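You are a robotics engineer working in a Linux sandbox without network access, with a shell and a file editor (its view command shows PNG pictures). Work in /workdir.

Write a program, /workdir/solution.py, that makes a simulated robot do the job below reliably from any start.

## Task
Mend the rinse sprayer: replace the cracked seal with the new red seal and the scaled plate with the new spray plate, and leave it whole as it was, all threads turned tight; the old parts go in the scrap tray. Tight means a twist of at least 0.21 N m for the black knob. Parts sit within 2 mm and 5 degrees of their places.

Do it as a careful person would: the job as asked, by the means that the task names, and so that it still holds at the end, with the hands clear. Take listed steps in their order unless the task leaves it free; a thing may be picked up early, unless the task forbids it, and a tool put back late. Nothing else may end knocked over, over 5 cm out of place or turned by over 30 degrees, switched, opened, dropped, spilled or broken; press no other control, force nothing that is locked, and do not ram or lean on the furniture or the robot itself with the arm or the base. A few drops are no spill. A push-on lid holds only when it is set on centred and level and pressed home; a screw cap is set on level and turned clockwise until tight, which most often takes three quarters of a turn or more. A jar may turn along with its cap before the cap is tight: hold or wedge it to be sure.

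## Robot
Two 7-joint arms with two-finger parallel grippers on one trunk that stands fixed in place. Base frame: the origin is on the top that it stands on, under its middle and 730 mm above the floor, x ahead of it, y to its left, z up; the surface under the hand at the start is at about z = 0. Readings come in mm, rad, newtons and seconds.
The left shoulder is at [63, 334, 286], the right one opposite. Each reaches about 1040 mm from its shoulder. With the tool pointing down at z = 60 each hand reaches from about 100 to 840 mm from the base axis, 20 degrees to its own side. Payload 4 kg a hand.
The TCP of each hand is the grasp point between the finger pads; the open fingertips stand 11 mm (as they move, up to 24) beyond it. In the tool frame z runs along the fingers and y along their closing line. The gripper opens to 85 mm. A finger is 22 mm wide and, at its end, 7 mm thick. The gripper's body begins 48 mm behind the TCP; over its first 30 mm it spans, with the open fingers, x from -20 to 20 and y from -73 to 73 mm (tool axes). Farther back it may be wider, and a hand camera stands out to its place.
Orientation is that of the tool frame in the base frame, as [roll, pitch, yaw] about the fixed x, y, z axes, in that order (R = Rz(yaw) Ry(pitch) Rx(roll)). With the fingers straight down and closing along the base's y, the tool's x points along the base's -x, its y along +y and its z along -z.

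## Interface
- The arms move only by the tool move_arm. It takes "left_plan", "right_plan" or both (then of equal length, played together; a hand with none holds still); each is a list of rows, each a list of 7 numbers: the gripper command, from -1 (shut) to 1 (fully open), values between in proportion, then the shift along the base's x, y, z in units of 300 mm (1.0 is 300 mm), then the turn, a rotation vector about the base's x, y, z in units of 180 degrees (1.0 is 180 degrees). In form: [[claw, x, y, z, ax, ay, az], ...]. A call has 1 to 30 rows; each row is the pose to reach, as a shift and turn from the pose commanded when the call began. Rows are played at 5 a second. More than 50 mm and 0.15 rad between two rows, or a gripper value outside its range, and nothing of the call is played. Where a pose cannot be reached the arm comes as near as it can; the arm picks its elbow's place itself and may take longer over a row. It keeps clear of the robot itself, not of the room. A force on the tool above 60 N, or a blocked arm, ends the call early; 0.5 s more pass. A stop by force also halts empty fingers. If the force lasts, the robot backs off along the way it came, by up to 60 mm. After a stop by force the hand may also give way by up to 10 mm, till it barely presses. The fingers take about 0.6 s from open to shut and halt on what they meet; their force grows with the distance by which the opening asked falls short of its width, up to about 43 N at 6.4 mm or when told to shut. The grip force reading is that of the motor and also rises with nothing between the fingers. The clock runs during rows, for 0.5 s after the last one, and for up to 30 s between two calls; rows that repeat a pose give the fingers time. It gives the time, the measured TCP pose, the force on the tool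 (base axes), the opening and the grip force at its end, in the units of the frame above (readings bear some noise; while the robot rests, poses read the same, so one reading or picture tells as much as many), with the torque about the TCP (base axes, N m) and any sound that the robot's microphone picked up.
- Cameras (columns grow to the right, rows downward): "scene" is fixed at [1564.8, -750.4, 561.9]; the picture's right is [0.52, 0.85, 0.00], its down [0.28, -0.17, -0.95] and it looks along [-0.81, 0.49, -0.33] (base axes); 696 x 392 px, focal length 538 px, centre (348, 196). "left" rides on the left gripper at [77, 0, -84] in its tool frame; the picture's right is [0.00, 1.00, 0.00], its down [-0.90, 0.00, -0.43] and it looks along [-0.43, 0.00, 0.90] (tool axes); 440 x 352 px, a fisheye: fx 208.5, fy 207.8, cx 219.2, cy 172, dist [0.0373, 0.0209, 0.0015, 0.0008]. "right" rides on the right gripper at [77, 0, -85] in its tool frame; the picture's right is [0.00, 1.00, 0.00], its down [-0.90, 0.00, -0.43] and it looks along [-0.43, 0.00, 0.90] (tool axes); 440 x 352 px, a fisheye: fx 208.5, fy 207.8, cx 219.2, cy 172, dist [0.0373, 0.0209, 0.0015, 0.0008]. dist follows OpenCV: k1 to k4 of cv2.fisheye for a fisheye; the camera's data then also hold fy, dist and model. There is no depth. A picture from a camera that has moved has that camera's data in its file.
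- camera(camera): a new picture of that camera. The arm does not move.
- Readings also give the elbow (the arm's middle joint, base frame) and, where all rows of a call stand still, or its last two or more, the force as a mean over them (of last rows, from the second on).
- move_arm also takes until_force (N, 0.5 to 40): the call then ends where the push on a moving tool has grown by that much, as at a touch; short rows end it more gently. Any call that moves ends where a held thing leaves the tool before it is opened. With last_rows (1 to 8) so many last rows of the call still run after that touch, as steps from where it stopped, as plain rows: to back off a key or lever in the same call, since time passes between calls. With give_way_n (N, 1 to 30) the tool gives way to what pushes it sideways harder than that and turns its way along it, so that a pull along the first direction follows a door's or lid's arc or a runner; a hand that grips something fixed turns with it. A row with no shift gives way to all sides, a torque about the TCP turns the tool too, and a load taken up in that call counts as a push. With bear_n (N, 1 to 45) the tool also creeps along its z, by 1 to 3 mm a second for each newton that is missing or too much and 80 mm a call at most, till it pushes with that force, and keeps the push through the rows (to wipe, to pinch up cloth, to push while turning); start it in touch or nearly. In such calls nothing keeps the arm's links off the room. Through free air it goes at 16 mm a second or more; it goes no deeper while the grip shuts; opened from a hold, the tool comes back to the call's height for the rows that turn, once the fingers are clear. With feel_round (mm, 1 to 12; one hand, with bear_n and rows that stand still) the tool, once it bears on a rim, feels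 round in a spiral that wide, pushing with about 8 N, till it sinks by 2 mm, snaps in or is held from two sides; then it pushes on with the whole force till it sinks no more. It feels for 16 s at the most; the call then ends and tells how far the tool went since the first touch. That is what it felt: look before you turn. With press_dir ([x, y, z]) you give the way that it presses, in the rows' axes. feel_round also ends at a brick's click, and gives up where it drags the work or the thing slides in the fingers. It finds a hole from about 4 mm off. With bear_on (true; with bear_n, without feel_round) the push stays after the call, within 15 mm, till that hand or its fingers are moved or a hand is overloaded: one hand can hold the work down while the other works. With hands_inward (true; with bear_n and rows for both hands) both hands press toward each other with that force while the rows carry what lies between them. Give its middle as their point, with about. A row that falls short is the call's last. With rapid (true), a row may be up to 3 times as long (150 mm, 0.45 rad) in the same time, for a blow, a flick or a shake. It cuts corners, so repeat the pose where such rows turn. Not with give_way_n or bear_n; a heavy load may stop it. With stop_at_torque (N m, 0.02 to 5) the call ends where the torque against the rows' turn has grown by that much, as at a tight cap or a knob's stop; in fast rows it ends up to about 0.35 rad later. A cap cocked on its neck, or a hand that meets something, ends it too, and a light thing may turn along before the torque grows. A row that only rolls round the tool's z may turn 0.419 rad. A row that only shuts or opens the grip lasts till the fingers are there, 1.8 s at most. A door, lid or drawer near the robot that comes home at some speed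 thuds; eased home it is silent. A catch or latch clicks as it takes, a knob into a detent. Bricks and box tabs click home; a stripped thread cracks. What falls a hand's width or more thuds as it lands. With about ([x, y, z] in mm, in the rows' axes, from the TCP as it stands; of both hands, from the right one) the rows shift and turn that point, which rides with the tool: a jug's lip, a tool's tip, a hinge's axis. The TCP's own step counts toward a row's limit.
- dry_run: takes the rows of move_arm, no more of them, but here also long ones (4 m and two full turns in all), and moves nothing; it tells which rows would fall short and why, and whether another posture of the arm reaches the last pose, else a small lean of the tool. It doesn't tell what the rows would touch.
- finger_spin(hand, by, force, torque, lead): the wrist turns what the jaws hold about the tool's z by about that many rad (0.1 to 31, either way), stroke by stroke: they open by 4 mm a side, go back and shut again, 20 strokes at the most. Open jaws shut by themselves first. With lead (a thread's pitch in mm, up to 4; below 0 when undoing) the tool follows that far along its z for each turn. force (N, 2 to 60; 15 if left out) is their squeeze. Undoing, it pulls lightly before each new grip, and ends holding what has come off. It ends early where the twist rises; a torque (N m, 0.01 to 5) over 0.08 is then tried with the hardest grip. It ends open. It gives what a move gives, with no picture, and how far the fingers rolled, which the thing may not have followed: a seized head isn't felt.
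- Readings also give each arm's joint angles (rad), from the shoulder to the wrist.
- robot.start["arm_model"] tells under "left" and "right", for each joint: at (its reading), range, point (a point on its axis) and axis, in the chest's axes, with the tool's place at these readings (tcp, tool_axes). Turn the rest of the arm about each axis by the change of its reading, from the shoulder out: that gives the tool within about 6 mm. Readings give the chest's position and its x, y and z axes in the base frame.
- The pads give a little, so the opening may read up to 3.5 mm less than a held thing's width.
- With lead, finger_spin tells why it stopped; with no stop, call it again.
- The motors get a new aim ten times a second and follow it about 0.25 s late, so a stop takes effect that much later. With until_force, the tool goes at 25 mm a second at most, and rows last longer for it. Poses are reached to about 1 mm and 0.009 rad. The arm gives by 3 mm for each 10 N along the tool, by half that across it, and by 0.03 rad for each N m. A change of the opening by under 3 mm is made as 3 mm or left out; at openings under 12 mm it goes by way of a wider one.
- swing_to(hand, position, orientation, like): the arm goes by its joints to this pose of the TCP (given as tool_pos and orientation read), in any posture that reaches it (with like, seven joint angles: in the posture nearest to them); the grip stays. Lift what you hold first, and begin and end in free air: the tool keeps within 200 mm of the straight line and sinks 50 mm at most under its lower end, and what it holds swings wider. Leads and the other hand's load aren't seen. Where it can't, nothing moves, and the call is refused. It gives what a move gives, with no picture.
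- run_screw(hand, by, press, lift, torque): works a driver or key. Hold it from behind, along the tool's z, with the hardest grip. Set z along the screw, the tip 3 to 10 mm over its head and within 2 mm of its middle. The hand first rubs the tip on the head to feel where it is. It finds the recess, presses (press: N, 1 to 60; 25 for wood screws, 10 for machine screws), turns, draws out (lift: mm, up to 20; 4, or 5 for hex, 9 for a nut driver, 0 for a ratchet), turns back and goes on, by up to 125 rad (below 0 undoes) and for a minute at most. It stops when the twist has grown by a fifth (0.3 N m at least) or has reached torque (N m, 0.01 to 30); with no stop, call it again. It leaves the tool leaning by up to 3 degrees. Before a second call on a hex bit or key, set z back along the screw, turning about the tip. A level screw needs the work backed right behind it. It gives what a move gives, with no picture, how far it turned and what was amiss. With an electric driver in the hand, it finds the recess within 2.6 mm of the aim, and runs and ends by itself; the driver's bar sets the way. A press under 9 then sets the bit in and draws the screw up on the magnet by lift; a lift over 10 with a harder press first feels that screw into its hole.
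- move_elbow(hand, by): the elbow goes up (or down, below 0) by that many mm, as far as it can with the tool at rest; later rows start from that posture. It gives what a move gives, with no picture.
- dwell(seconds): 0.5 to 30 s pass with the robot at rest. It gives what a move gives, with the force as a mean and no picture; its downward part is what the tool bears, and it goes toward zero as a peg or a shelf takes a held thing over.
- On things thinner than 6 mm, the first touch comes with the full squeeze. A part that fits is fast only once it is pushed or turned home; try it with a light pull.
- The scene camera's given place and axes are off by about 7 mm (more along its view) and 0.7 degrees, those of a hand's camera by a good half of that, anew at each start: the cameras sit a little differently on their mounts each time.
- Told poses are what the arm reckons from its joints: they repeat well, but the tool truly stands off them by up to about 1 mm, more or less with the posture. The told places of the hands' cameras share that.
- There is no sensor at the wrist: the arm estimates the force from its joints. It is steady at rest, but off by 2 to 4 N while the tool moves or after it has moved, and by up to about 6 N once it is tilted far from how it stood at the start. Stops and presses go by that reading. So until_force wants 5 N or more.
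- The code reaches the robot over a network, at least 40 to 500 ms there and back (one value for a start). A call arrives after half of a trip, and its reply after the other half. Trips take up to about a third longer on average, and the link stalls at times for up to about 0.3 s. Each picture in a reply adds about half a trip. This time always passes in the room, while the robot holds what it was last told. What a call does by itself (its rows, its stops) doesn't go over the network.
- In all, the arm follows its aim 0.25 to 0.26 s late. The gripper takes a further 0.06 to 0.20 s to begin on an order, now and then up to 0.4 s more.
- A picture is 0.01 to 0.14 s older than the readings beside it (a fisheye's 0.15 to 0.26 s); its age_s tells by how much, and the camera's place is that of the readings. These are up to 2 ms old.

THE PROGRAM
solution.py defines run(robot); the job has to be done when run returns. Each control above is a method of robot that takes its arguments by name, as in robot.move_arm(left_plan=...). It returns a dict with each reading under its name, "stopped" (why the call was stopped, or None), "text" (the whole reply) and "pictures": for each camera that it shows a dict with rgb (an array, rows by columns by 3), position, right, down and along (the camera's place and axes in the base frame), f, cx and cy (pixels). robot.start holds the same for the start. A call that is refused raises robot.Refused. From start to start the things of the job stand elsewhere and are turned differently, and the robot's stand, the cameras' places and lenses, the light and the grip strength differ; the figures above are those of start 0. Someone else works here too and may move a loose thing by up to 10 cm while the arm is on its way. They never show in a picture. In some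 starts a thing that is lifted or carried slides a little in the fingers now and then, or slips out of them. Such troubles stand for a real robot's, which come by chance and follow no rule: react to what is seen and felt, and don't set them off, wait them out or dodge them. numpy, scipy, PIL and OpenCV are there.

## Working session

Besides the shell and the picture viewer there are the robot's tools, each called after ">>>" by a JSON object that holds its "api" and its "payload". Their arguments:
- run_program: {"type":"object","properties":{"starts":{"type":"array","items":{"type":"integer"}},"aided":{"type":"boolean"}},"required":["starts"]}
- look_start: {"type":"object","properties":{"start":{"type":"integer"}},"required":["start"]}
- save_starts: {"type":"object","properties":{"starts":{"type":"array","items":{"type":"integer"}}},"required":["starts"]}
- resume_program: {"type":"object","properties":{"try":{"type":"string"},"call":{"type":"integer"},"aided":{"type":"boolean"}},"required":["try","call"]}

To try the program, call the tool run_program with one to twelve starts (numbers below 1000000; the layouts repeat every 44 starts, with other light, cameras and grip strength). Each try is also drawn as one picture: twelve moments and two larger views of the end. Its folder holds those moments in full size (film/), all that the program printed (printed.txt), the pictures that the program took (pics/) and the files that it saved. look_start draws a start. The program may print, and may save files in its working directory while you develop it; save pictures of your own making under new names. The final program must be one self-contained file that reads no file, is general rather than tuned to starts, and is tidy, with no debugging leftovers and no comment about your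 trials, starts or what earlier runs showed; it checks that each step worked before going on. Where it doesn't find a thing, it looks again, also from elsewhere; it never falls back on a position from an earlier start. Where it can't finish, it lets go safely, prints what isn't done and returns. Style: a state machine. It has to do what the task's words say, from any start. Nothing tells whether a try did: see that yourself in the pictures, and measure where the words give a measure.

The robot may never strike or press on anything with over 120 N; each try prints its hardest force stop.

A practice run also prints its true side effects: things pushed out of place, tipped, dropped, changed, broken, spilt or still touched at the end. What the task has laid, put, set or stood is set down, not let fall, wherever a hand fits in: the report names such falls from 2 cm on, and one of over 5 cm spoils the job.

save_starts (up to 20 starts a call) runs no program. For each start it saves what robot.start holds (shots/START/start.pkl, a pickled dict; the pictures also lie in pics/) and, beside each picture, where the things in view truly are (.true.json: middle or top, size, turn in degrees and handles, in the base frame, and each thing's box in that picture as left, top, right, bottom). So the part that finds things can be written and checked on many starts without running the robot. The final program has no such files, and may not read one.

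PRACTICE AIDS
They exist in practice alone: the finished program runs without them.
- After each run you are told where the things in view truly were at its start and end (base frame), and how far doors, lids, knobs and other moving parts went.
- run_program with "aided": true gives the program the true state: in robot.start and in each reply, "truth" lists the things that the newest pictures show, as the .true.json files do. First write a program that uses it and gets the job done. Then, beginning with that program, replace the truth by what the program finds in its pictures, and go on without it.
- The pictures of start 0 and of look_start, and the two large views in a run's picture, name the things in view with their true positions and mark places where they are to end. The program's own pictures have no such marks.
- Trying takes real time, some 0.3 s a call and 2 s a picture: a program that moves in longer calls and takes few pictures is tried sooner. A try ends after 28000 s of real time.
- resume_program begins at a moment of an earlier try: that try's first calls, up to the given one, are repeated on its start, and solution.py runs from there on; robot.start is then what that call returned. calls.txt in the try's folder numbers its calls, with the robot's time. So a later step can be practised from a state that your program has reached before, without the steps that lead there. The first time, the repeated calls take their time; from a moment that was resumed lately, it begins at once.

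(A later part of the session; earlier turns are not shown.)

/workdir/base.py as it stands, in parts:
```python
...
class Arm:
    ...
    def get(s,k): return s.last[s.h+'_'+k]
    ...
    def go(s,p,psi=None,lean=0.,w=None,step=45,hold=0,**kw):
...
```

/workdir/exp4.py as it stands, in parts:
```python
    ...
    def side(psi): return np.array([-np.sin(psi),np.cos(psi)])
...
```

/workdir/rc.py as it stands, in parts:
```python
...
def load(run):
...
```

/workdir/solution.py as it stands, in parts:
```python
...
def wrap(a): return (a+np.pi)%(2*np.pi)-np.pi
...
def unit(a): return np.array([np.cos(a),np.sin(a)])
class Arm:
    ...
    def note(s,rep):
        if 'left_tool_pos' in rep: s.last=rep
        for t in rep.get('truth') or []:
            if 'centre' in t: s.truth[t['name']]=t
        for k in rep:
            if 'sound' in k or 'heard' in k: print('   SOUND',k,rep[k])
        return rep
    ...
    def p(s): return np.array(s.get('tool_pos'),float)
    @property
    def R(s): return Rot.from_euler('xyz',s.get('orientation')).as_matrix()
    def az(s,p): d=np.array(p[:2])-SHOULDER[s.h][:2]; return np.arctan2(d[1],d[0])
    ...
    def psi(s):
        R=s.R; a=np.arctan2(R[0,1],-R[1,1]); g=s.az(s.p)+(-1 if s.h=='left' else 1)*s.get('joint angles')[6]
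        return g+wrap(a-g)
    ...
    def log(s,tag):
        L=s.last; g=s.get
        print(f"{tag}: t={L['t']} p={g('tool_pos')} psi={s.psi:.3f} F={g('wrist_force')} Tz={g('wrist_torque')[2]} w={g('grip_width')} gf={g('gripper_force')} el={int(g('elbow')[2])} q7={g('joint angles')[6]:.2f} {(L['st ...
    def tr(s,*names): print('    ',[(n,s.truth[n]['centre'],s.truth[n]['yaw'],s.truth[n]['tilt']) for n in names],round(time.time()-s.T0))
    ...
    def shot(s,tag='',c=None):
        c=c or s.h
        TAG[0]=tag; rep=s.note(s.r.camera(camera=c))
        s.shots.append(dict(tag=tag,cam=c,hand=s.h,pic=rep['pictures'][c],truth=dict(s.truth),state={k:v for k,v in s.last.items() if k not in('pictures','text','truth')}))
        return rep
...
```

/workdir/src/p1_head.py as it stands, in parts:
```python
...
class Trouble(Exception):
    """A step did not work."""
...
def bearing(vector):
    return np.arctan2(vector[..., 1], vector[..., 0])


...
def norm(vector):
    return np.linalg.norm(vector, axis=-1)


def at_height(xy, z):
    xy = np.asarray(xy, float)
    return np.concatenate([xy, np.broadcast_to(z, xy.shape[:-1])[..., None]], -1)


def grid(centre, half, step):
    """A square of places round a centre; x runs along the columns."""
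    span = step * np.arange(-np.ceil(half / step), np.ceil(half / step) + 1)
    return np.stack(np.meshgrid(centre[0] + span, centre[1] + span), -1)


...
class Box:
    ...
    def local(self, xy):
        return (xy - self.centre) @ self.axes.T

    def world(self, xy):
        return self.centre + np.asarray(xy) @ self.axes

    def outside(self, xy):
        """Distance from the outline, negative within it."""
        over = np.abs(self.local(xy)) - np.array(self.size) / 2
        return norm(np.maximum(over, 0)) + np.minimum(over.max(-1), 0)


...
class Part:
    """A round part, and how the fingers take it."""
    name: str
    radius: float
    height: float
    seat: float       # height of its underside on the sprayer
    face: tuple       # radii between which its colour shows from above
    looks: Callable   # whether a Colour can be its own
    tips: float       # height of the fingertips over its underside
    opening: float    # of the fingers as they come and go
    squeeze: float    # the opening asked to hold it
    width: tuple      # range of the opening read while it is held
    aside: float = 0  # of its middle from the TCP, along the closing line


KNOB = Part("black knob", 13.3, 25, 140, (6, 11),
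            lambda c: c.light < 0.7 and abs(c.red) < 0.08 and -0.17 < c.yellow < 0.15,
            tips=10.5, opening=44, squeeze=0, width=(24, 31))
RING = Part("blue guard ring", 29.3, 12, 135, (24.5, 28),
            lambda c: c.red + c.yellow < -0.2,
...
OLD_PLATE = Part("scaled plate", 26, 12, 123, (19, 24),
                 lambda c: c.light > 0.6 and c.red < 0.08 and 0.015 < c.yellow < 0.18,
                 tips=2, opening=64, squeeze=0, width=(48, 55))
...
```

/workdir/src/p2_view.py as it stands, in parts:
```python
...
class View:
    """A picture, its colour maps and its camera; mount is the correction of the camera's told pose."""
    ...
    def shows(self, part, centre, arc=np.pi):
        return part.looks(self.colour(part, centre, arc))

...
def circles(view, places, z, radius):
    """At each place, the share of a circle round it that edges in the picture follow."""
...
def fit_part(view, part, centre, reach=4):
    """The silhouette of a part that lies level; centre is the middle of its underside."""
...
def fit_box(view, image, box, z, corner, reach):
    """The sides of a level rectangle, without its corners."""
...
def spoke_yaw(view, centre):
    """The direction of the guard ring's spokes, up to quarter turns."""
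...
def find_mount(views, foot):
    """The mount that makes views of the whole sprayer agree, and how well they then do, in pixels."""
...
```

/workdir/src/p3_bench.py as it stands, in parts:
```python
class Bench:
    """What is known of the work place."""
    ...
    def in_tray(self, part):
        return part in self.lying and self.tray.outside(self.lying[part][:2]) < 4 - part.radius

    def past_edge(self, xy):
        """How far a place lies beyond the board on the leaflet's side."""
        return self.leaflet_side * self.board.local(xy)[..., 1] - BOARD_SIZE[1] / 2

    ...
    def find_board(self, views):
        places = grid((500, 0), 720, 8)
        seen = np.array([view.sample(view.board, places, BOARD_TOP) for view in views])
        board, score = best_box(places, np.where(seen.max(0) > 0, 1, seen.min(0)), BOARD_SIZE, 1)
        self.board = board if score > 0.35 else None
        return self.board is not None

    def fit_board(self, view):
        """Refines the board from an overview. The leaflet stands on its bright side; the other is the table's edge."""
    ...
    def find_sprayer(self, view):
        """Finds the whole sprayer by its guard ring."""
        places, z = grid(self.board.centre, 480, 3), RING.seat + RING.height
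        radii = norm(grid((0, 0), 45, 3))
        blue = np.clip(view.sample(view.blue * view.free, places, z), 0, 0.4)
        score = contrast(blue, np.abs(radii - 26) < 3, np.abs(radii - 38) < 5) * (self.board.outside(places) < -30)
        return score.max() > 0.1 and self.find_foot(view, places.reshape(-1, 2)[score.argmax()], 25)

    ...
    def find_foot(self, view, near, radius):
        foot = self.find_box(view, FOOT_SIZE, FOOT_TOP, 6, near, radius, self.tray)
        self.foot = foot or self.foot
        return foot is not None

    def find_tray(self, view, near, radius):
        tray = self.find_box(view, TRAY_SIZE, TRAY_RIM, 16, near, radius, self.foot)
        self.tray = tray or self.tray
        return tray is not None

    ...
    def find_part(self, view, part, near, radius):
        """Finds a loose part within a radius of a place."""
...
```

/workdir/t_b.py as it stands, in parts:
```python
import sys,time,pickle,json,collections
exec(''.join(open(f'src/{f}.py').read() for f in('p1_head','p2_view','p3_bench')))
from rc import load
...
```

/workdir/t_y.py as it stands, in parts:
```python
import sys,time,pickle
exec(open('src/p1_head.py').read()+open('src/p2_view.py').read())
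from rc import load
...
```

```bash
cd /workdir && cat > src/p4_arm.py <<'E'


# ---------------------------------------------------------------- moving

SAFE = 205                          # height of the TCP at which a held part clears the sprayer
CAMERA = np.array([77.0, 0, -84])   # in the tool frame
WRIST = 309.5                       # behind the TCP
MOST_TURN = 2.2                     # of the heading, from the arm's own direction


@dataclass
class Pose:
    """A pose of the TCP, or an array of them. The camera side faces the heading, and the fingers lean towards it."""
    place: np.ndarray
    heading: float
    lean: float = 0.0

    @property
    def axes(self):
        ahead = at_height(unit(self.heading), 0)
        cos, sin = np.cos(self.lean)[..., None], np.sin(self.lean)[..., None]
        x, z = cos * ahead + sin * UP, sin * ahead - cos * UP
        return np.stack([x, np.cross(z, x), z], -2)

    @property
    def rotation(self):
        return Rotation.from_matrix(self.axes.T)

    @property
    def wrist(self):
        return self.place - WRIST * self.axes[..., 2, :]

    def raised(self, by):
        return replace(self, place=self.place + by * UP)

    def towards(self, other, share):
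        return Pose(*(mine + share * (theirs - mine) for mine, theirs in
                      ((self.place, other.place), (self.heading, other.heading), (self.lean, other.lean))))


def fingertips(opening):
    """How far the fingertips stand beyond the TCP."""
    return np.interp(opening, [0, 28, 50, 58, 85], [24, 23.5, 21, 19.3, 10.8])


def holding_pose(part, centre, heading, lean=0.0, level_at=None):
    """The pose that has a part rest at centre. The part is level in the fingers at the lean level_at."""
    level_at = lean if level_at is None else level_at
    cos, sin = np.cos(level_at), np.sin(level_at)
    ahead, up = 11 * sin, part.tips + 11 * np.abs(sin)
    in_hand = np.stack([-ahead * cos - up * sin, np.full_like(cos, part.aside),
                        up * cos - ahead * sin + fingertips(part.width[0])], -1)
    pose = Pose(centre + part.radius * np.abs(np.sin(lean - level_at))[..., None] * UP, heading, lean)
    return replace(pose, place=pose.place - np.einsum("...i,...ij->...j", in_hand, pose.axes))


def hand_spheres(part):
    """Middles (tool frame) and radii of spheres that cover the hand as it takes a part."""
    half, tip = part.opening / 2, fingertips(part.width[0])
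    pair = [(7, half + 3.5, tip - 4, 4), (-7, half + 3.5, tip - 4, 4), (7, half + 4, tip - 16, 4.5),
            (-7, half + 4, tip - 16, 4.5), (0, half + 7, -15, 13), (0, min(half + 25, 56), -38, 16), (0, 53, -65, 23)]
    spheres = pair + [(x, -y, z, radius) for x, y, z, radius in pair]
    spheres += [(0, 0, -65, 23), (40, 0, -95, 25), (*CAMERA, 28)] + [(0, 0, z, 48) for z in (-120, -165, -210)]
    return np.array(spheres)[:, :3], np.array(spheres)[:, 3]


class Arm:
    """One arm with its gripper and camera."""

    def __init__(self, robot, side):
        self.robot, self.side = robot, side
        self.sign = 1 if side == "left" else -1
        self.shoulder = np.array([60.0, 330 * self.sign, 286])
        self.mount = np.zeros(6)
        self.opening = 85
        self.part = None    # what it holds
        self.parked = False
        self.note(robot.start)

    def read(self, name):
        return self.reply[f"{self.side}_{name}"]

    def azimuth(self, xy):
        return bearing(xy[..., :2] - self.shoulder[:2])

    def distance(self, xy):
        return norm(xy[..., :2] - self.shoulder[:2])

    def note(self, reply, goal=None):
        """Takes in a reply. Rows count from the commanded pose: the goal if it was reached, else the measured one."""
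        self.reply = reply
        place, rotation = np.array(self.read("tool_pos"), float), Rotation.from_euler("xyz", self.read("orientation"))
        x, y, _ = rotation.as_matrix().T
        about = self.azimuth(place) - self.sign * self.read("joint angles")[6]
        self.pose = Pose(place, about + wrap(np.arctan2(y[0], -y[1]) - about), np.arcsin(x[2]))
        reached = (goal is not None and not reply["stopped"] and norm(goal.place - place) < 2.5
                   and (goal.rotation * rotation.inv()).magnitude() < 0.05)
        self.aim, self.aim_rotation = (goal, goal.rotation) if reached else (self.pose, rotation)
        return reached

    def play(self, poses, **options):
        """Plays poses as rows; tells whether the last was reached."""
        rows = [[self.opening / 42.5 - 1, *(pose.place - self.aim.place) / 300,
                 *(pose.rotation * self.aim_rotation.inv()).as_rotvec() / np.pi] for pose in poses]
        reply = self.robot.move_arm(**{f"{self.side}_plan": np.array(rows).tolist()}, **options)
        return self.note(reply, poses[-1])

    def check_hold(self):
        if self.part and not self.holds():
            raise Trouble(f"the {self.part.name} is not in the fingers")

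    def holds(self):
        """Whether the fingers have their part; the red seal is held too lightly to be felt."""
        if not self.part.width[0] <= self.read("grip_width") <= self.part.width[1]:
            return False
        if self.part is not NEW_SEAL:
            return True
        middle = self.pose.place + (fingertips(self.part.squeeze) - 2) * self.pose.axes[2] + 4 * UP
        return self.look().shows(self.part, middle, arc=1.0)

    def move(self, goal):
        """Goes along a straight line through free air, easing in and out."""
        self.parked = False
        for _ in range(6):
            start, pace = self.aim, 20 if self.part else 30
            turn = np.hypot(goal.heading - start.heading, goal.lean - start.lean)
            rows = max(norm(goal.place - start.place) / pace, turn / 0.09, 2)
            share = 1 / np.ceil(rows / 28)
            steps = np.linspace(0, 1, int(np.ceil(rows * share)) + 1)[1:]
            poses = [start.towards(goal, share * step ** 2 * (3 - 2 * step)) for step in steps]
            reached = self.play(poses + poses[-1:])
            if reached and share == 1:
                return
            if not reached:
                self.check_hold()
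                if self.reply["stopped"] and "left the tool" not in self.reply["stopped"]:
                    raise Trouble(f"the {self.side} arm was stopped: {self.reply['stopped']}")
        raise Trouble(f"the {self.side} arm falls short of its goal")

    def settle(self):
        """Takes out what is left between the measured and the commanded place."""
        aim, error = self.aim, self.aim.place - self.pose.place
        if norm(error[:2]) > 0.35 and self.play([replace(aim, place=aim.place + error)] * 2):
            self.aim = aim

    def feel(self, goal, force, pace):
        """Creeps towards a goal by pace mm a row; tells whether it met that much force on the way."""
        for _ in range(8):
            start = self.aim
            rows = max(int(np.ceil(norm(goal.place - start.place) / pace)), 1)
            poses = [start.towards(goal, row / rows) for row in range(1, min(rows, 30) + 1)]
            reached = self.play(poses, until_force=force)
            if reached and rows <= 30:
                return False
            if not reached:
                if "left the tool" not in (self.reply["stopped"] or ""):
                    return True
                self.check_hold()
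        return True

    def feel_round(self, force, width):
        """Bears on a rim and feels round for the way in."""
        still = [[self.opening / 42.5 - 1, 0, 0, 0, 0, 0, 0]] * 3
        self.note(self.robot.move_arm(**{f"{self.side}_plan": still}, bear_n=force, feel_round=width))

    def spin(self, by, **options):
        """Turns the knob stroke by stroke; returns how far the fingers rolled."""
        reply = self.robot.finger_spin(hand=self.side, by=by, force=40, lead=float(np.sign(by) * PITCH), **options)
        self.note(reply)
        self.opening = KNOB.squeeze if self.read("grip_width") < KNOB.width[1] else KNOB.opening
        return abs(reply["fingers rolled"])

    def grip(self, opening):
        self.opening = opening
        self.play([self.aim] * 2)

    def look(self):
        return View(self.robot.camera(camera=self.side)["pictures"][self.side], self.mount)

    def within_reach(self, pose):
        """The pose, shifted along the arm's direction as far as the arm needs."""
        span = pose.wrist - self.shoulder
        length = np.clip(norm(span[:2]), 200, np.sqrt(700 ** 2 - span[2] ** 2))
        return replace(pose, place=pose.place + at_height(span[:2] * (length / norm(span[:2]) - 1), 0))

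    def rise(self):
        if self.aim.place[2] < SAFE - 70:
            self.move(self.aim.raised(35))
        if self.aim.place[2] < SAFE - 12:
            self.move(self.within_reach(self.aim.raised(SAFE - self.aim.place[2])))

    def go_over(self, pose):
        """Goes to a pose, or to the safe height above it, over everything on the bench."""
        self.rise()
        self.move(self.within_reach(pose.raised(max(0, SAFE - pose.place[2]))))

    def look_down(self, xy, z=SAFE, turn=0.0, behind=0):
        """Takes a picture from straight above a place, or as near to that as the arm comes."""
        pose = Pose(at_height(xy, z), self.azimuth(xy) + turn, np.clip((self.distance(xy) - 740) / 250, 0, 0.4))
        self.go_over(replace(pose, place=pose.place - at_height(((CAMERA + (behind, 0, 0)) @ pose.axes)[:2], 0)))
        return self.look()

    def park_pose(self):
        place = np.array([300.0, 430 * self.sign, 400])
        return Pose(place, self.azimuth(place))

    def park(self):
        if not self.parked:
            self.rise()
            self.move(self.within_reach(self.aim.raised(max(0, 340 - self.aim.place[2]))))
            self.move(self.park_pose())
            self.parked = True

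    def unfold(self):
        """Parks the arm with its elbow up, whatever its posture was."""
        self.move(self.within_reach(self.aim.raised(max(0, 400 - self.aim.place[2]))))
        pose = self.park_pose()
        try:
            self.note(self.robot.swing_to(hand=self.side, position=pose.place.tolist(),
                                          orientation=pose.rotation.as_euler("xyz").tolist(),
                                          like=[0, 0.3, 0, 1.4, 0, 1.4, 0]))
            self.parked = True
        except self.robot.Refused:
            self.park()


def best_pose(bench, arm, part, centres, costs=0, level_at=None, sector=None):
    """The pose that rests a part at one of the centres with most room and least strain, and that centre.

    With sector, the heading is that direction up to quarter turns.
    """
    spheres, radii = hand_spheres(part)
    best, least = None, np.inf
    turns = np.linspace(-MOST_TURN, MOST_TURN, 29)
    headings = arm.azimuth(centres)[:, None] + turns
    if sector is not None:
        headings += wrap(sector - headings, QUARTER)
    turned = np.abs(headings - arm.azimuth(centres)[:, None])
    for lean in (0, 0.17, 0.3, 0.42, 0.55, 0.68, -0.17, -0.35):
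        poses = holding_pose(part, centres[:, None], headings, np.full_like(headings, lean), level_at)
        points = poses.place[..., None, :] + spheres @ poses.axes
        room = (bench.room(points, centres[0, 2], part) - radii).min(-1)
        span = norm(poses.wrist - arm.shoulder)
        cost = (np.reshape(costs, (-1, 1)) + 8 * np.maximum(6 - room, 0) + 0.6 * np.maximum(20 - room, 0)
                + 0.8 * np.maximum(span - 685, 0) + 0.8 * np.maximum(310 - span, 0)
                + 12 * (lean != 0) + 25 * abs(lean) + 2 * turned)
        cost[(room < 0.5) | (span > 715) | (span < 270) | (turned > MOST_TURN + 0.01)] = np.inf
        which = np.unravel_index(cost.argmin(), cost.shape)
        if cost[which] < least:
            best, least = (Pose(poses.place[which], headings[which], lean), centres[which[0]]), cost[which]
    if best is None:
        raise Trouble(f"the {arm.side} hand has no room or reach for the {part.name}")
    return best
E
cat > src/p5_job.py <<'E'


# ---------------------------------------------------------------- the job

State = Enum("State", "SURVEY CALIBRATE UNSCREW LIFT_OFF SEARCH FETCH SET_ASIDE SCRAP FIT ALIGN TIGHTEN INSPECT")

STEPS = [(State.SURVEY, None), (State.CALIBRATE, None),
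         (State.UNSCREW, KNOB), (State.SET_ASIDE, KNOB), (State.SET_ASIDE, RING),
         (State.SCRAP, OLD_PLATE), (State.SCRAP, OLD_SEAL),
         (State.FIT, NEW_SEAL), (State.FIT, NEW_PLATE), (State.FIT, RING), (State.ALIGN, RING),
         (State.FIT, KNOB), (State.TIGHTEN, KNOB), (State.INSPECT, None)]
STATES_PER_STEP = 24


def describe(state, part):
    return state.name.lower().replace("_", " ") + (f": {part.name}" if part else "")


class Job:
    """The state machine. Each state is a method of the same name, which raises Trouble if its check fails."""

    def __init__(self, robot):
        self.robot = robot
        self.arms = [Arm(robot, "left"), Arm(robot, "right")]
        self.workers = self.arms    # those whose cameras can be trusted
        self.arm = self.arms[0]     # the one at work
        self.bench = Bench()
        self.steps = list(STEPS)
        self.on_stud = {OLD_SEAL, OLD_PLATE, RING, KNOB}
        self.lost = {}              # part: the place where it was last known to be
        self.doubtful = set()       # parts that may not lie level, or may not sit true in the fingers
        self.held_level_at = 0.0
        self.ring_yaw = 0.0         # of its spokes, from the foot's

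    def run(self):
        entered = 0
        while self.steps and entered < STATES_PER_STEP:
            step, part = self.steps[0]
            state = self.next_state(step, part)
            entered += 1
            print(describe(state, part))
            try:
                getattr(self, state.name.lower())(part)
            except (Trouble, self.robot.Refused) as trouble:
                print(f"  {trouble}")
                self.recover()
                continue
            if state is step:
                self.steps.pop(0)
                entered = 0
        self.leave()

    def next_state(self, step, part):
        """The step itself, or the state that has to come before it."""
        if step not in (State.SET_ASIDE, State.SCRAP, State.FIT):
            return step
        if self.arm.part:
            return State.SET_ASIDE if step is State.FIT and part in self.doubtful else step
        if part in self.on_stud:
            return State.LIFT_OFF
        if part in self.lost:
            return State.SEARCH
        return step if step is State.SCRAP and self.bench.in_tray(part) else State.FETCH

    def recover(self):
        """Notes a part that is gone, and brings the hand up."""
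        arm = self.arm
        try:
            if arm.part and not arm.holds():
                self.lose(arm.part, arm.pose.place)
            if not arm.part and self.steps[0][1]:
                arm.grip(max(arm.opening, self.steps[0][1].opening))
            arm.rise()
        except (Trouble, self.robot.Refused) as trouble:
            print(f"  {trouble}")

    def leave(self):
        """Sets down what is still held, takes the hands away and tells what is left undone."""
        for _ in range(3):
            try:
                if self.arm.part:
                    self.set_aside(self.arm.part)
                self.arm.park()
                break
            except (Trouble, self.robot.Refused) as trouble:
                print(f"  {trouble}")
        print("Not done: " + "; ".join(describe(*step) for step in self.steps) if self.steps
              else "The sprayer is mended.")

    # ---- what the states share

    def lose(self, part, place):
        self.arm.part = None
        self.bench.lying.pop(part, None)
        self.lost[part] = place[:2]
        self.doubtful.add(part)

    def nearest(self, *places):
        """The arm that serves some places best; one that has to reach past the leaflet counts as farther."""
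        return min(self.workers, key=lambda arm: max(arm.distance(place) for place in places)
                   + 90 * (self.bench.past_edge(arm.shoulder[:2]) > 0))

    def take_arm(self, *places):
        """Gives the work to the nearest arm, unless the one at work holds something."""
        arm = self.arm if self.arm.part else self.nearest(*places)
        if arm is not self.arm:
            self.arm.park()
            self.arm = arm
        return arm

    def look_at(self, name, locate, find):
        """Looks straight down on a thing, from elsewhere if it isn't seen, and again if it has been moved."""
        for z, turn in ((SAFE, 0), (SAFE, 0), (300, 0.8), (SAFE, 0), (300, -0.8), (SAFE, 0)):
            place = locate()
            view = self.arm.look_down(place, z, turn)
            if find(view, place) and norm(locate() - place) < 15 and z == SAFE:
                return view
        raise Trouble(f"the {name} is not seen")

    def look_at_sprayer(self):
        bench = self.bench
        return self.look_at("sprayer", lambda: bench.foot.centre, lambda view, near: bench.find_foot(view, near, 130))

    def look_at_tray(self):
        bench = self.bench
        return self.look_at("tray", lambda: bench.tray.centre, lambda view, near: bench.find_tray(view, near, 130))

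    def look_at_part(self, part):
        bench = self.bench
        try:
            return self.look_at(part.name, lambda: bench.lying[part][:2],
                                lambda view, near: bench.find_part(view, part, near, 130))
        except Trouble:
            self.lose(part, bench.lying[part])
            raise

    def ring_on_stud(self, view):
        """The direction of the spokes of the guard ring on its seat."""
        seat = self.bench.seat(RING)
        return spoke_yaw(view, at_height(fit_part(view, RING, seat).centre, seat[2]))

    def pose_at_seat(self, part, spokes=0.0):
        """The pose that has a part on its seat; the ring is held between two spokes."""
        heading = self.arm.azimuth(self.bench.foot.centre)
        if part is RING:
            heading += wrap(spokes + QUARTER / 2 - heading, QUARTER)
        return holding_pose(part, self.bench.seat(part), heading)

    def reach_round(self, part, pose):
        """Lowers the open fingers round a part on the stud."""
        arm, bench = self.arm, self.bench
        arm.opening = part.opening
        arm.go_over(pose)
        arm.settle()
        if arm.feel(pose, force=8, pace=3):
            raise Trouble(f"the fingers met something above the {part.name}")
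        arm.settle()
        foot = fit_box(view := arm.look(), -view.yellow, bench.foot, FOOT_TOP, 6, 9)
        if foot.support < 0.25 or norm(foot.centre - bench.foot.centre) > 4:
            raise Trouble("the sprayer has been moved")

    def close_on(self, part):
        self.arm.grip(part.squeeze)
        if not part.width[0] <= self.arm.read("grip_width") <= part.width[1]:
            raise Trouble(f"the fingers did not close on the {part.name}")

    def let_go(self, part):
        self.arm.part = None
        self.arm.grip(part.opening)

    def set_down(self, part, centres, costs):
        """Rests the held part at the best of some places, and sees it lie there."""
        arm = self.arm
        pose, centre = best_pose(self.bench, arm, part, centres, costs, self.held_level_at)
        arm.go_over(pose)
        arm.move(pose.raised(30))
        arm.check_hold()
        if arm.feel(pose.raised(10), force=6, pace=3):
            raise Trouble(f"something is in the way of the {part.name}")
        arm.feel(pose.raised(-8), force=6, pace=1.2)
        self.let_go(part)
        self.bench.lying[part] = centre
        self.doubtful.discard(part)

    # ---- the states

    def survey(self, _):
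        """Finds the board, and on it the sprayer, the tray and the new parts."""
        bench, robot = self.bench, self.robot
        views = [View(picture) for picture in robot.start["pictures"].values()]
        for arm in self.arms:
            arm.unfold()
        if not bench.find_board(views):
            views.append(View(robot.camera(camera="scene")["pictures"]["scene"]))
            for arm in self.arms:
                views.append(arm.look_down(np.array([520, 100 * arm.sign]), 400))
                arm.park()
            if not bench.find_board(views):
                raise Trouble("the board is not seen")
        bench.foot, bench.tray, bench.lying = None, None, {}
        for along in (0, -250, 250):
            place = bench.board.world((along, 0))
            arm = self.take_arm(place)
            view = arm.look_down(place, 350, wrap(bench.board.yaw + QUARTER - arm.azimuth(place), np.pi), behind=-50)
            if along == 0:
                bench.fit_board(view)
            if (bench.foot or bench.find_sprayer(view)) and (bench.tray or bench.find_tray(view, place, 700)):
                if all([part in bench.lying or bench.find_part(view, part, bench.board.centre, 480)
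                        for part in (NEW_SEAL, NEW_PLATE)]):
                    return
        raise Trouble("the sprayer, the tray or a new part is not seen")

    def calibrate(self, _):
        """Learns how the camera of each arm that is needed sits on its hand, and how the guard ring stands."""
        bench = self.bench
        self.workers = self.arms
        ends = [bench.foot.centre, bench.tray.centre, *bench.lying.values()]
        needed = {self.nearest(bench.foot.centre, end) for end in ends}
        for arm in sorted(needed, key=lambda arm: (arm is not self.arm, arm.side)):
            self.workers = [arm]
            self.take_arm(bench.foot.centre)
            self.look_at_sprayer()
            views = [arm.look_down(bench.foot.centre, z, turn, behind) for z, turn, behind in
                     ((195, 1.6, 0), (195, 0.6, -77), (310, 0, -60), (270, -0.6, 0), (195, -1.6, 0))]
            mount, misfit = find_mount(views, bench.foot)
            if misfit > 0.9:
                raise Trouble(f"the {arm.side} camera's pictures of the sprayer don't agree")
            arm.mount = mount
        self.workers = [arm for arm in self.arms if arm in needed]
        self.take_arm(bench.foot.centre)
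        self.ring_yaw = self.ring_on_stud(self.look_at_sprayer()) - bench.foot.yaw

    def unscrew(self, knob):
        """Turns the knob until it is free, and lifts it off."""
        arm = self.take_arm(self.bench.foot.centre)
        self.look_at_sprayer()
        self.reach_round(knob, self.pose_at_seat(knob))
        for _ in range(4):
            arm.spin(-20)
            if arm.opening == knob.squeeze:
                self.lift(knob)
                return
        raise Trouble("the knob does not come off")

    def lift(self, part):
        """Draws the gripped part off the stud."""
        arm = self.arm
        arm.part, self.held_level_at = part, 0.0
        self.on_stud.discard(part)
        if arm.feel(arm.aim.raised(SAFE - arm.aim.place[2]), force=14, pace=2.5):
            self.let_go(part)
            self.on_stud.add(part)
            raise Trouble(f"the {part.name} is caught on the stud")
        arm.check_hold()

    def lift_off(self, part):
        """Takes the uppermost part off the stud."""
        bench = self.bench
        self.take_arm(bench.foot.centre, *[bench.tray.centre] * (self.steps[0][0] is State.SCRAP))
        view = self.look_at_sprayer()
        if not view.shows(part, bench.seat(part)):
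            self.on_stud.discard(part)
            self.lose(part, bench.foot.centre)
            raise Trouble(f"the {part.name} is not on the stud")
        self.reach_round(part, self.pose_at_seat(part, self.ring_on_stud(view) if part is RING else 0))
        self.close_on(part)
        self.lift(part)

    def search(self, part):
        """Looks for a lost part on the stud, round its last place and all along the board."""
        bench = self.bench
        self.take_arm(bench.foot.centre)
        view = self.look_at_sprayer()
        if part is not KNOB and view.shows(part, bench.seat(part)):
            self.on_stud.add(part)
            del self.lost[part]
            return
        places = [self.lost[part]] + [bench.board.world((along, across)) for along, across in
                                      ((-100, 90), (-330, 0), (-100, -90), (100, -90), (330, 0), (100, 90))]
        for place in places:
            view = self.take_arm(place).look_down(place, 250)
            if bench.find_part(view, part, place, 300):
                del self.lost[part]
                return
        raise Trouble(f"the {part.name} is not found")

    def fetch(self, part):
        """Picks up a loose part."""
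        bench = self.bench
        goal = bench.tray if self.steps[0][0] is State.SCRAP else bench.foot
        arm = self.take_arm(bench.lying[part], goal.centre)
        view = self.look_at_part(part)
        centre = bench.lying[part]
        sector = spoke_yaw(view, centre) + QUARTER / 2 if part is RING else None
        pose, _ = best_pose(bench, arm, part, centre[None], sector=sector)
        arm.opening = part.opening
        arm.go_over(pose)
        arm.move(pose.raised(30))
        arm.settle()
        if arm.feel(pose, force=7, pace=2.5):
            raise Trouble(f"the fingers met something above the {part.name}")
        arm.settle()
        places = grid(centre, 50, 1)
        score = circles(arm.look(), places, centre[2] + part.height, part.radius)
        if norm(places.reshape(-1, 2)[score.argmax()] - centre[:2]) > 5:
            raise Trouble(f"the {part.name} is not between the fingers")
        self.close_on(part)
        arm.part, self.held_level_at = part, pose.lean
        del bench.lying[part]
        if pose.lean != 0:
            self.doubtful.add(part)
        arm.rise()
        arm.check_hold()

    def set_aside(self, part):
        """Sets the held part down on a free patch of the board, near the sprayer."""
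        bench, arm = self.bench, self.arm
        self.look_at_sprayer()
        places = bench.board.world(grid((0, 0), 420, 30).reshape(-1, 2))
        room = bench.room(at_height(places, BOARD_TOP), BOARD_TOP, part) - part.radius
        margin = -bench.board.outside(places) - part.radius
        free = (room > 20) & (margin > 20) & (bench.tray.outside(places) > 0)
        costs = (0.04 * norm(places - bench.foot.centre) + 0.25 * np.maximum(65 - room, 0)
                 + 0.2 * np.maximum(60 - margin, 0) + 0.01 * arm.distance(places))
        self.set_down(part, at_height(places[free], BOARD_TOP), costs[free])
        self.look_at_part(part)

    def scrap(self, part):
        """Sets an old part down in the tray, and sees it there."""
        bench = self.bench
        if self.arm.part:
            self.look_at_tray()
            slots = grid((0, 0), 56, 8).reshape(-1, 2)
            places = bench.tray.world(slots)
            room = bench.room(at_height(places, TRAY_FLOOR), TRAY_FLOOR, part) - part.radius
            free = (room > 4) & (bench.tray.outside(places) < 0)
            costs = np.maximum(10 - room, 0) + 0.4 * np.maximum(40 - norm(slots), 0)
            self.set_down(part, at_height(places[free], TRAY_FLOOR), costs[free])
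        self.take_arm(bench.tray.centre)
        view = self.look_at_tray()
        if not bench.find_part(view, part, bench.tray.centre, 110):
            self.look_at_part(part)
        if not bench.in_tray(part):
            raise Trouble(f"the {part.name} is not in the tray")

    def fit(self, part):
        """Lowers the held part over the stud, on to its seat or, the knob, on to its thread."""
        bench, arm = self.bench, self.arm
        self.look_at_sprayer()
        seated = self.pose_at_seat(part, bench.foot.yaw + self.ring_yaw).raised(THREAD * (part is KNOB))
        arm.go_over(seated)
        arm.move(seated.raised(STUD_TOP + 8 - part.seat - THREAD * (part is KNOB)))
        arm.settle()
        arm.check_hold()
        for _ in range(3):
            arm.feel(arm.aim.raised(seated.place[2] - 5 - arm.aim.place[2]), force=6, pace=1.5)
            if arm.pose.place[2] < seated.place[2] + 5:
                break
            arm.feel_round(*((6, 3) if part is RING else (10, 4)))
        if arm.pose.place[2] > seated.place[2] + 5:
            self.doubtful.add(part)
            raise Trouble(f"the {part.name} does not go on the stud")
        if part in (NEW_SEAL, NEW_PLATE):
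            arm.feel(arm.aim.raised(-8), force=18, pace=1)
        self.let_go(part)
        self.on_stud.add(part)
        if part is not KNOB and not self.look_at_sprayer().shows(part, bench.seat(part)):
            self.on_stud.discard(part)
            self.lose(part, bench.foot.centre)
            raise Trouble(f"the {part.name} is not on the stud")

    def align(self, ring):
        """Turns the guard ring on its seat until its spokes stand as they did."""
        bench, arm = self.bench, self.arm
        spokes = self.ring_on_stud(self.look_at_sprayer())
        error = wrap(bench.foot.yaw + self.ring_yaw - spokes, QUARTER)
        if abs(error) > np.radians(2):
            pose = self.pose_at_seat(ring, spokes)
            self.reach_round(ring, pose)
            self.close_on(ring)
            arm.move(holding_pose(ring, bench.seat(ring), pose.heading + error))
            raise Trouble(f"the ring was {np.degrees(abs(error)):.1f} degrees off, and has been turned")

    def tighten(self, knob):
        """Screws the knob down until the twist holds twice over."""
        arm = self.arm
        if arm.pose.place[2] > SAFE - 15:
            self.look_at_sprayer()
            self.reach_round(knob, self.pose_at_seat(knob).raised(THREAD / 2))
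        for _ in range(8):
            if arm.spin(20, torque=TIGHT) < 0.5 and arm.reply["stopped"]:
                return
        raise Trouble("the knob does not get tight")

    def inspect(self, _):
        """Sees that the sprayer is whole and the old parts are still in the tray."""
        bench = self.bench
        view = self.look_at_sprayer()
        error = wrap(bench.foot.yaw + self.ring_yaw - self.ring_on_stud(view), QUARTER)
        print(f"  the guard ring stands {np.degrees(abs(error)):.1f} degrees from how it stood")


def run(robot):
    Job(robot).run()
E
cat > spy.py <<'E'


# ---- development wrapper: records every call, picture and truth ----
import builtins as _b, pickle as _pk, time as _tm, traceback as _tb
_LOG=open('log.txt','w')
class _Spy:
    def __init__(s,r):
        s._r=r; s.Refused=r.Refused; s.rec=[]; s.start=s._note('start',{},r.start)
    def _note(s,name,kw,rep):
        s.rec.append(dict(name=name,kw={k:v for k,v in kw.items()},rep={k:v for k,v in rep.items() if k!='text' or name in('finger_spin','swing_to')},tag=TAG[0]))
        return rep
    def __getattr__(s,n):
        f=getattr(s._r,n)
        return lambda **kw: s._note(n,kw,f(**kw))
TAG=['']; _SPY=[None]
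def print(*a):
    t=[r['rep']['t'] for r in _SPY[0].rec if 't' in r['rep']][-1]
    if not str(a[0]).startswith(' '): TAG[0]=str(a[0])
    _b.print(f'[{len(_SPY[0].rec)-1} {t:.0f}s]',*a,file=_LOG,flush=True)
_run=run; _init=Job.__init__; _JOB=[None]
def _init2(s,r): _init(s,r); _JOB[0]=s
Job.__init__=_init2
def run(robot):
    _SPY[0]=sp=_Spy(robot)
    try: _run(sp)
    except Exception:
        print(_tb.format_exc()); raise
    finally:
        sp.rec[0]['mounts']={a.side:a.mount for a in _JOB[0].arms}
        _pk.dump(sp.rec,open('rec.pkl','wb'))
        _b.print(open('log.txt').read().strip().split('\n')[-1][:200])
E
cat > mk.sh <<'E'
#!/bin/bash
cd /workdir; cat src/p[1-5]*.py > clean.py; if [ "$1" = final ]; then cp clean.py solution.py; else cat clean.py $@ spy.py > solution.py; fi
python3 -c "import ast;ast.parse(open('solution.py').read())"; python3 -m pyflakes clean.py 2>/dev/null; wc -l clean.py; awk 'length>120{print "long",FNR}' clean.py
E
chmod +x mk.sh; ./mk.sh; python3 --version; df -h /workdir | tail -1; du -sh runs
```

```text
1112 clean.py
Python 3.13.15
/dev/vda        252G  2.5G   79G   3% /
977M	runs
```

```bash
cd /workdir && cat > t_plan.py <<'E'
import pickle,json,time
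exec(open('clean.py').read())
np.set_printoptions(precision=0,suppress=True,linewidth=200)
def truth(st):
    T={}
    for c in('scene','left','right'):
        j=json.load(open(f'shots/{st}/pics/000_{c}.true.json')); j=j if isinstance(j,list) else j.get('things') or list(j.values())[0]
        T.update({t['name']:t for t in j})
    return T
xy=lambda t:np.array((t.get('centre') or t['top'])[:2],float)
class R: pass
for st in range(44):
    T=truth(st); r=R(); r.start=pickle.load(open(f'shots/{st}/start.pkl','rb')); j=Job(r); b=j.bench
    yaw=np.radians(T['scrap tray']['yaw']); b.tray=Box(xy(T['scrap tray']),yaw,TRAY_SIZE); b.board=Box(b.tray.centre+300*unit(yaw),yaw,BOARD_SIZE)
    b.leaflet_side=np.sign(b.board.local(xy(T['sprayer leaflet']))[1]); b.foot=Box(xy(T['rinse sprayer']),np.radians(T['rinse sprayer']['yaw']),FOOT_SIZE)
    for p in(NEW_SEAL,NEW_PLATE):
        if p.name in T: b.lying[p]=at_height(xy(T[p.name]),8)
    o=[st,round(np.degrees(yaw))]; t0=time.time()
    def sd(part,centres,costs):
        pose,c=best_pose(b,j.arm,part,centres,costs,0.0); b.lying[part]=c
        o.append(f"{part.name.split()[-1][:2]}:{j.arm.side[0]}{j.arm.distance(c):.0f}/{norm(c[:2]-(b.tray if part in(OLD_PLATE,OLD_SEAL) else b.foot).centre):.0f}/t{pose.heading-j.arm.azimuth(c):.1f}/l{pose.lean}")
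    j.set_down=sd; j.look_at_sprayer=j.look_at_tray=lambda:None; j.look_at_part=lambda p:None; b.find_part=lambda *a:True; j.take_arm=lambda *a:None
    try:
        j.arm=j.nearest(b.foot.centre); j.set_aside(KNOB); j.set_aside(RING)
        j.arm=j.nearest(b.foot.centre,b.tray.centre)
        for p in(OLD_PLATE,OLD_SEAL): j.arm.part=p; j.scrap(p)
        for p in(NEW_SEAL,NEW_PLATE):
            if p not in b.lying: continue
            a=j.nearest(b.lying[p],b.foot.centre); pose,c=best_pose(b,a,p,b.lying.pop(p)[None]); o.append(f"{p.name[:3]}:{a.side[0]}{a.distance(c):.0f}/t{pose.heading-a.azimuth(c):.1f}/l{pose.lean}")
    except Trouble as e: o.append(str(e))
    print(*o,'%.1fs'%(time.time()-t0))
E
python3 t_plan.py 2>&1 | sed 's/\/l0\b\([^.]\)/\1/g; s/t-\?0\.0//g' | cut -c1-170
```

```text
0 0 kn:r432/172/ ri:r459/180/ pl:r318/40/ se:r247/40//l-0.17 red:r824//l0.55 spr:r662/t0.2 0.6s
1 -180 kn:l386/190/ ri:l677/150/ pl:l801/40//l0.42 se:l880/40//l0.68 red:l572/t-0.2 spr:l411/ 0.6s
2 90 kn:l564/138/ ri:l644/179/ pl:r465/25/ se:r449/48/t1.1 red:l529/ spr:l398/t-0.3 0.6s
3 45 kn:r479/176/ ri:r474/127/t0.3 pl:r364/40/t-0.3 se:r300/24/t0.6 red:r780//l0.3 spr:l407/ 0.6s
4 45 kn:r486/168/ ri:r694/154/t0.6 pl:r340/40/t-0.3 se:r261/41//l-0.17 red:r780//l0.3 spr:l592/ 0.6s
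5 90 kn:r614/144/ ri:r679/183/ pl:r465/25/ se:r449/48/t1.1 red:l624/ spr:l405/ 0.6s
6 -180 kn:l452/156/ ri:l322/297/ pl:l801/40//l0.42 se:l880/40//l0.68 red:l337/ spr:l334/ 0.6s
7 90 kn:r366/164/ ri:r509/193/ pl:r458/25/ se:r443/48/t-1.1 red:r587/ spr:l437/t-0.3 0.6s
8 90 kn:r576/165/ ri:r679/157/ pl:r462/25/t-0.2 se:r450/48/t1.1 red:l486/ spr:l346/ 0.6s
9 90 kn:l369/174/ ri:l490/176/ pl:r477/25/t-0.3 se:r475/48/t0.9 red:l577/ spr:l511/ 0.6s
10 -180 kn:l602/139/ ri:l291/253/t-0.6 pl:l801/40//l0.42 se:l880/40//l0.68 red:l406/ spr:l345/ 0.6s
11 90 kn:r646/160/ ri:r658/221/ pl:r465/25/ se:r422/40/t-0.2 red:l564/ spr:r535/ 0.6s
12 90 kn:l348/158/ ri:l466/186/ pl:r464/25/t-0.2 se:r456/48/t0.9 red:l556/ spr:l532/ 0.6s
13 -180 kn:l336/253/ ri:l304/354/ pl:l833/40//l0.55 se:l897/24//l0.68 red:l352/ spr:l440/ 0.6s
14 -180 kn:l451/180/ ri:l318/300/ pl:l810/40//l0.42 se:l889/40//l0.68 red:l429/ spr:l427/ 0.6s
15 0 kn:r425/132/ ri:r637/161/ pl:r314/40/ se:r248/41//l-0.17 red:r680/ spr:r729//l0.17 0.6s
16 180 kn:l470/157/t0.3 ri:l352/268/ pl:l795/40//l0.42 se:l874/40//l0.68 red:l310/ spr:l422/ 0.6s
17 -180 kn:l442/185/ ri:l411/161/t0.3 pl:l830/40//l0.55 se:l894/25//l0.68 red:l302/ spr:l570/ 0.6s
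18 89 kn:r505/161/ ri:r611/204/ pl:r456/25/ se:r440/48/t-1.1 red:l625/ spr:r396/ 0.6s
19 89 kn:l482/137/ ri:l550/171/ pl:r456/25/t-0.2 se:r443/48/t1.1 red:l549/ spr:l432/ 0.6s
20 90 kn:l454/155/ ri:l354/215/ pl:r465/25/ se:r449/48/t1.1 red:l589/ spr:l605/ 0.6s
21 90 kn:l525/144/ ri:l462/298/ pl:r469/25/t-0.2 se:r463/48/t0.9 red:l572/ spr:l388/ 0.6s
22 90 kn:l517/145/ ri:l462/188/ pl:r465/25/ se:r449/48/t1.1 red:l608/ spr:l429/t-0.3 0.6s
23 90 kn:r361/146/ ri:r461/176/ pl:r467/25/ se:r453/48/t-1.1 red:r555/ spr:r560/ 0.6s
24 0 kn:r545/130/ ri:r425/174/ pl:r340/40/ se:r301/29/t1.4 red:r768//l0.3 spr:r712//l0.17 0.6s
25 90 kn:l358/179/ ri:l608/172/ pl:r461/25/ se:r447/48/t1.1 red:l552/ spr:l461/t-0.6 0.6s
26 90 kn:r586/149/ ri:r574/171/ pl:r465/25/ se:r449/48/t1.1 red:l557/ spr:l523/ 0.6s
27 180 kn:l422/168/ ri:l624/155/ pl:l801/40//l0.42 se:l880/40//l0.68 red:l309/ spr:l299/ 0.6s
28 89 kn:r374/161/ ri:r585/149/ pl:r454/25/ se:r430/48/t1.3 red:l555/ spr:l410/ 0.6s
29 45 kn:l583/134/ ri:l567/261/ pl:r337/40/t0.5 se:r257/40/t-0.5/l-0.17 red:l570/ spr:l449/ 0.6s
30 -180 kn:l386/180/ ri:l479/166/ pl:l801/40//l0.42 se:l880/40//l0.68 red:l260//l-0.17 spr:l363/ 0.6s
31 90 kn:l374/173/ ri:l672/192/ pl:r455/25/ se:r441/48/t1.1 red:l611/ spr:l475/ 0.6s
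32 45 kn:r666/158/ ri:r471/143/ pl:r342/40/t-0.3 se:r262/40/t0.6/l-0.17 red:l680/ spr:l564/ 0.6s
33 0 kn:r517/158/ ri:r607/164/ pl:r343/40/ se:r304/29/t1.4 red:r709//l0.17 spr:r697/ 0.7s
34 90 kn:r658/184/ ri:r677/302/ pl:r465/25/ se:r449/48/t1.1 red:l599/ spr:l416/ 0.6s
35 90 kn:r532/161/ ri:r637/183/ pl:r465/25/ se:r449/48/t1.1 red:l610/ spr:l603/ 0.6s
36 -180 kn:l364/160/t-0.2 ri:l574/157/ pl:l801/40//l0.42 se:l880/40//l0.68 red:l290/ spr:l462/ 0.7s
37 45 kn:r461/181/ ri:r457/137/t0.3 pl:r347/40/t-0.3 se:r267/40/t-0.5/l-0.17 red:l698/ spr:r601/ 0.6s
38 180 kn:l398/175/ ri:l648/178/ pl:l801/40//l0.42 se:l880/40//l0.68 red:l303/ spr:l537/ 0.6s
39 0 kn:r611/152/ ri:r682/174/t0.2 pl:r318/40/ se:r247/40//l-0.17 red:r800//l0.42 spr:r692/ 0.6s
40 90 kn:l442/166/ ri:l388/295/ pl:r475/40/t0.8 se:r451/40/t0.9 red:l327/ spr:l600/ 0.6s
41 91 kn:r559/173/ ri:r655/198/ pl:r461/25/ se:r415/40/ red:l432/ spr:r591/ 0.6s
42 180 kn:l451/157/t0.2 ri:l425/187/ pl:l801/40//l0.42 se:l880/40//l0.68 red:l341/ spr:l284/ 0.7s
43 -180 kn:l477/204/ ri:l346/277/ pl:l810/40//l0.42 se:l889/40//l0.68 red:l481/t-0.6 spr:l429/ 0.6s
```

```bash
cd /workdir && python3 - <<'E'
import re
def sub(f,a,b):
    s=open(f).read(); assert s.count(a)==1,(f,a,s.count(a)); open(f,'w').write(s.replace(a,b))
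sub('src/p1_head.py','''    aside: float = 0  # of its middle from the TCP, along the closing line
''','''    aside: float = 0  # of its middle from the TCP, along the closing line

    @property
    def release(self):
        """The opening that lets it go."""
        return min(self.opening, 58)
''')
sub('src/p4_arm.py','''def hand_spheres(part):
    """Middles (tool frame) and radii of spheres that cover the hand as it takes a part."""
    half, tip = part.opening / 2, fingertips(part.width[0])''','''def hand_spheres(part, opening):
    """Middles (tool frame) and radii of spheres that cover the hand as it takes or leaves a part."""
    half, tip = opening / 2, fingertips(part.width[0])''')
sub('src/p4_arm.py','hand_spheres(part)\n','hand_spheres(part, part.release if arm.part else part.opening)\n')
sub('src/p5_job.py','''        self.arm.part = None
        self.arm.grip(part.opening)''','''        self.arm.part = None
        self.arm.grip(part.release)''')
sub('src/p5_job.py','''            costs = np.maximum(10 - room, 0) + 0.4 * np.maximum(40 - norm(slots), 0)
''','''            costs = 2 * np.maximum(10 - room, 0)
            if part is OLD_PLATE:
                costs -= np.abs(slots) @ (0.4, 0.9)  # a corner, which leaves room for the seal
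''')
sub('src/p5_job.py','grid((0, 0), 56, 8)','grid((0, 0), 54, 6)')
E
cat > sub.py <<'E'
def sub(f,a,b):
    f='/workdir/src/'+{'1':'p1_head','2':'p2_view','3':'p3_bench','4':'p4_arm','5':'p5_job'}[str(f)]+'.py'
    s=open(f).read(); assert s.count(a)==1,(f,a,s.count(a)); open(f,'w').write(s.replace(a,b))
E
./mk.sh; sed -i 's/    try:$/    try:/; s/j.arm.part=p; j.scrap(p)/j.arm.part=p; j.scrap(p); j.arm.part=None/' t_plan.py; python3 t_plan.py 2>&1 | sed 's/\/l0\b\([^.]\)/\1/g; s/t-\?0\.0//g' | cut -d' ' -f1,2,5,6 | awk 'NR<=18' | paste - - | cut -c1-170
```

```text
1119 clean.py
0 0 pl:r304/27/t0.9 se:r303/47/t0.9	1 -180 pl:l802/46/t-0.2/l0.42 se:l857/19/t0.2/l0.55
2 90 pl:r465/27/ se:r442/42/t-1.3	3 45 pl:r315/27/t-1.4 se:r366/42/t0.5
4 45 pl:r332/38/t-0.9 se:r306/31/t-1.6	5 90 pl:r465/27/ se:r442/42/t-1.3
6 -180 pl:l802/46/t-0.2/l0.42 se:l857/19/t0.2/l0.55	7 90 pl:r458/27/ se:r436/42/t1.3
8 90 pl:r461/27/t-0.2 se:r442/42/t-1.4	9 90 pl:r476/27/t-0.3 se:r467/42/t1.6
10 -180 pl:l802/46/t-0.2/l0.42 se:l857/19/t0.2/l0.55	11 90 pl:r465/27/ se:r442/42/t-1.3
12 90 pl:r463/27/t-0.2 se:r448/42/t-1.4	13 -180 pl:l835/46/t-0.2/l0.55 se:l890/19/t0.2/l0.68
14 -180 pl:l812/46/t-0.2/l0.42 se:l881/32/t-0.3/l0.68	15 0 pl:r306/30/t0.8 se:r244/36//l-0.17
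16 180 pl:l796/46/t-0.2/l0.42 se:l857/25//l0.55	17 -180 pl:l831/46/t-0.2/l0.55 se:l892/25//l0.68
```

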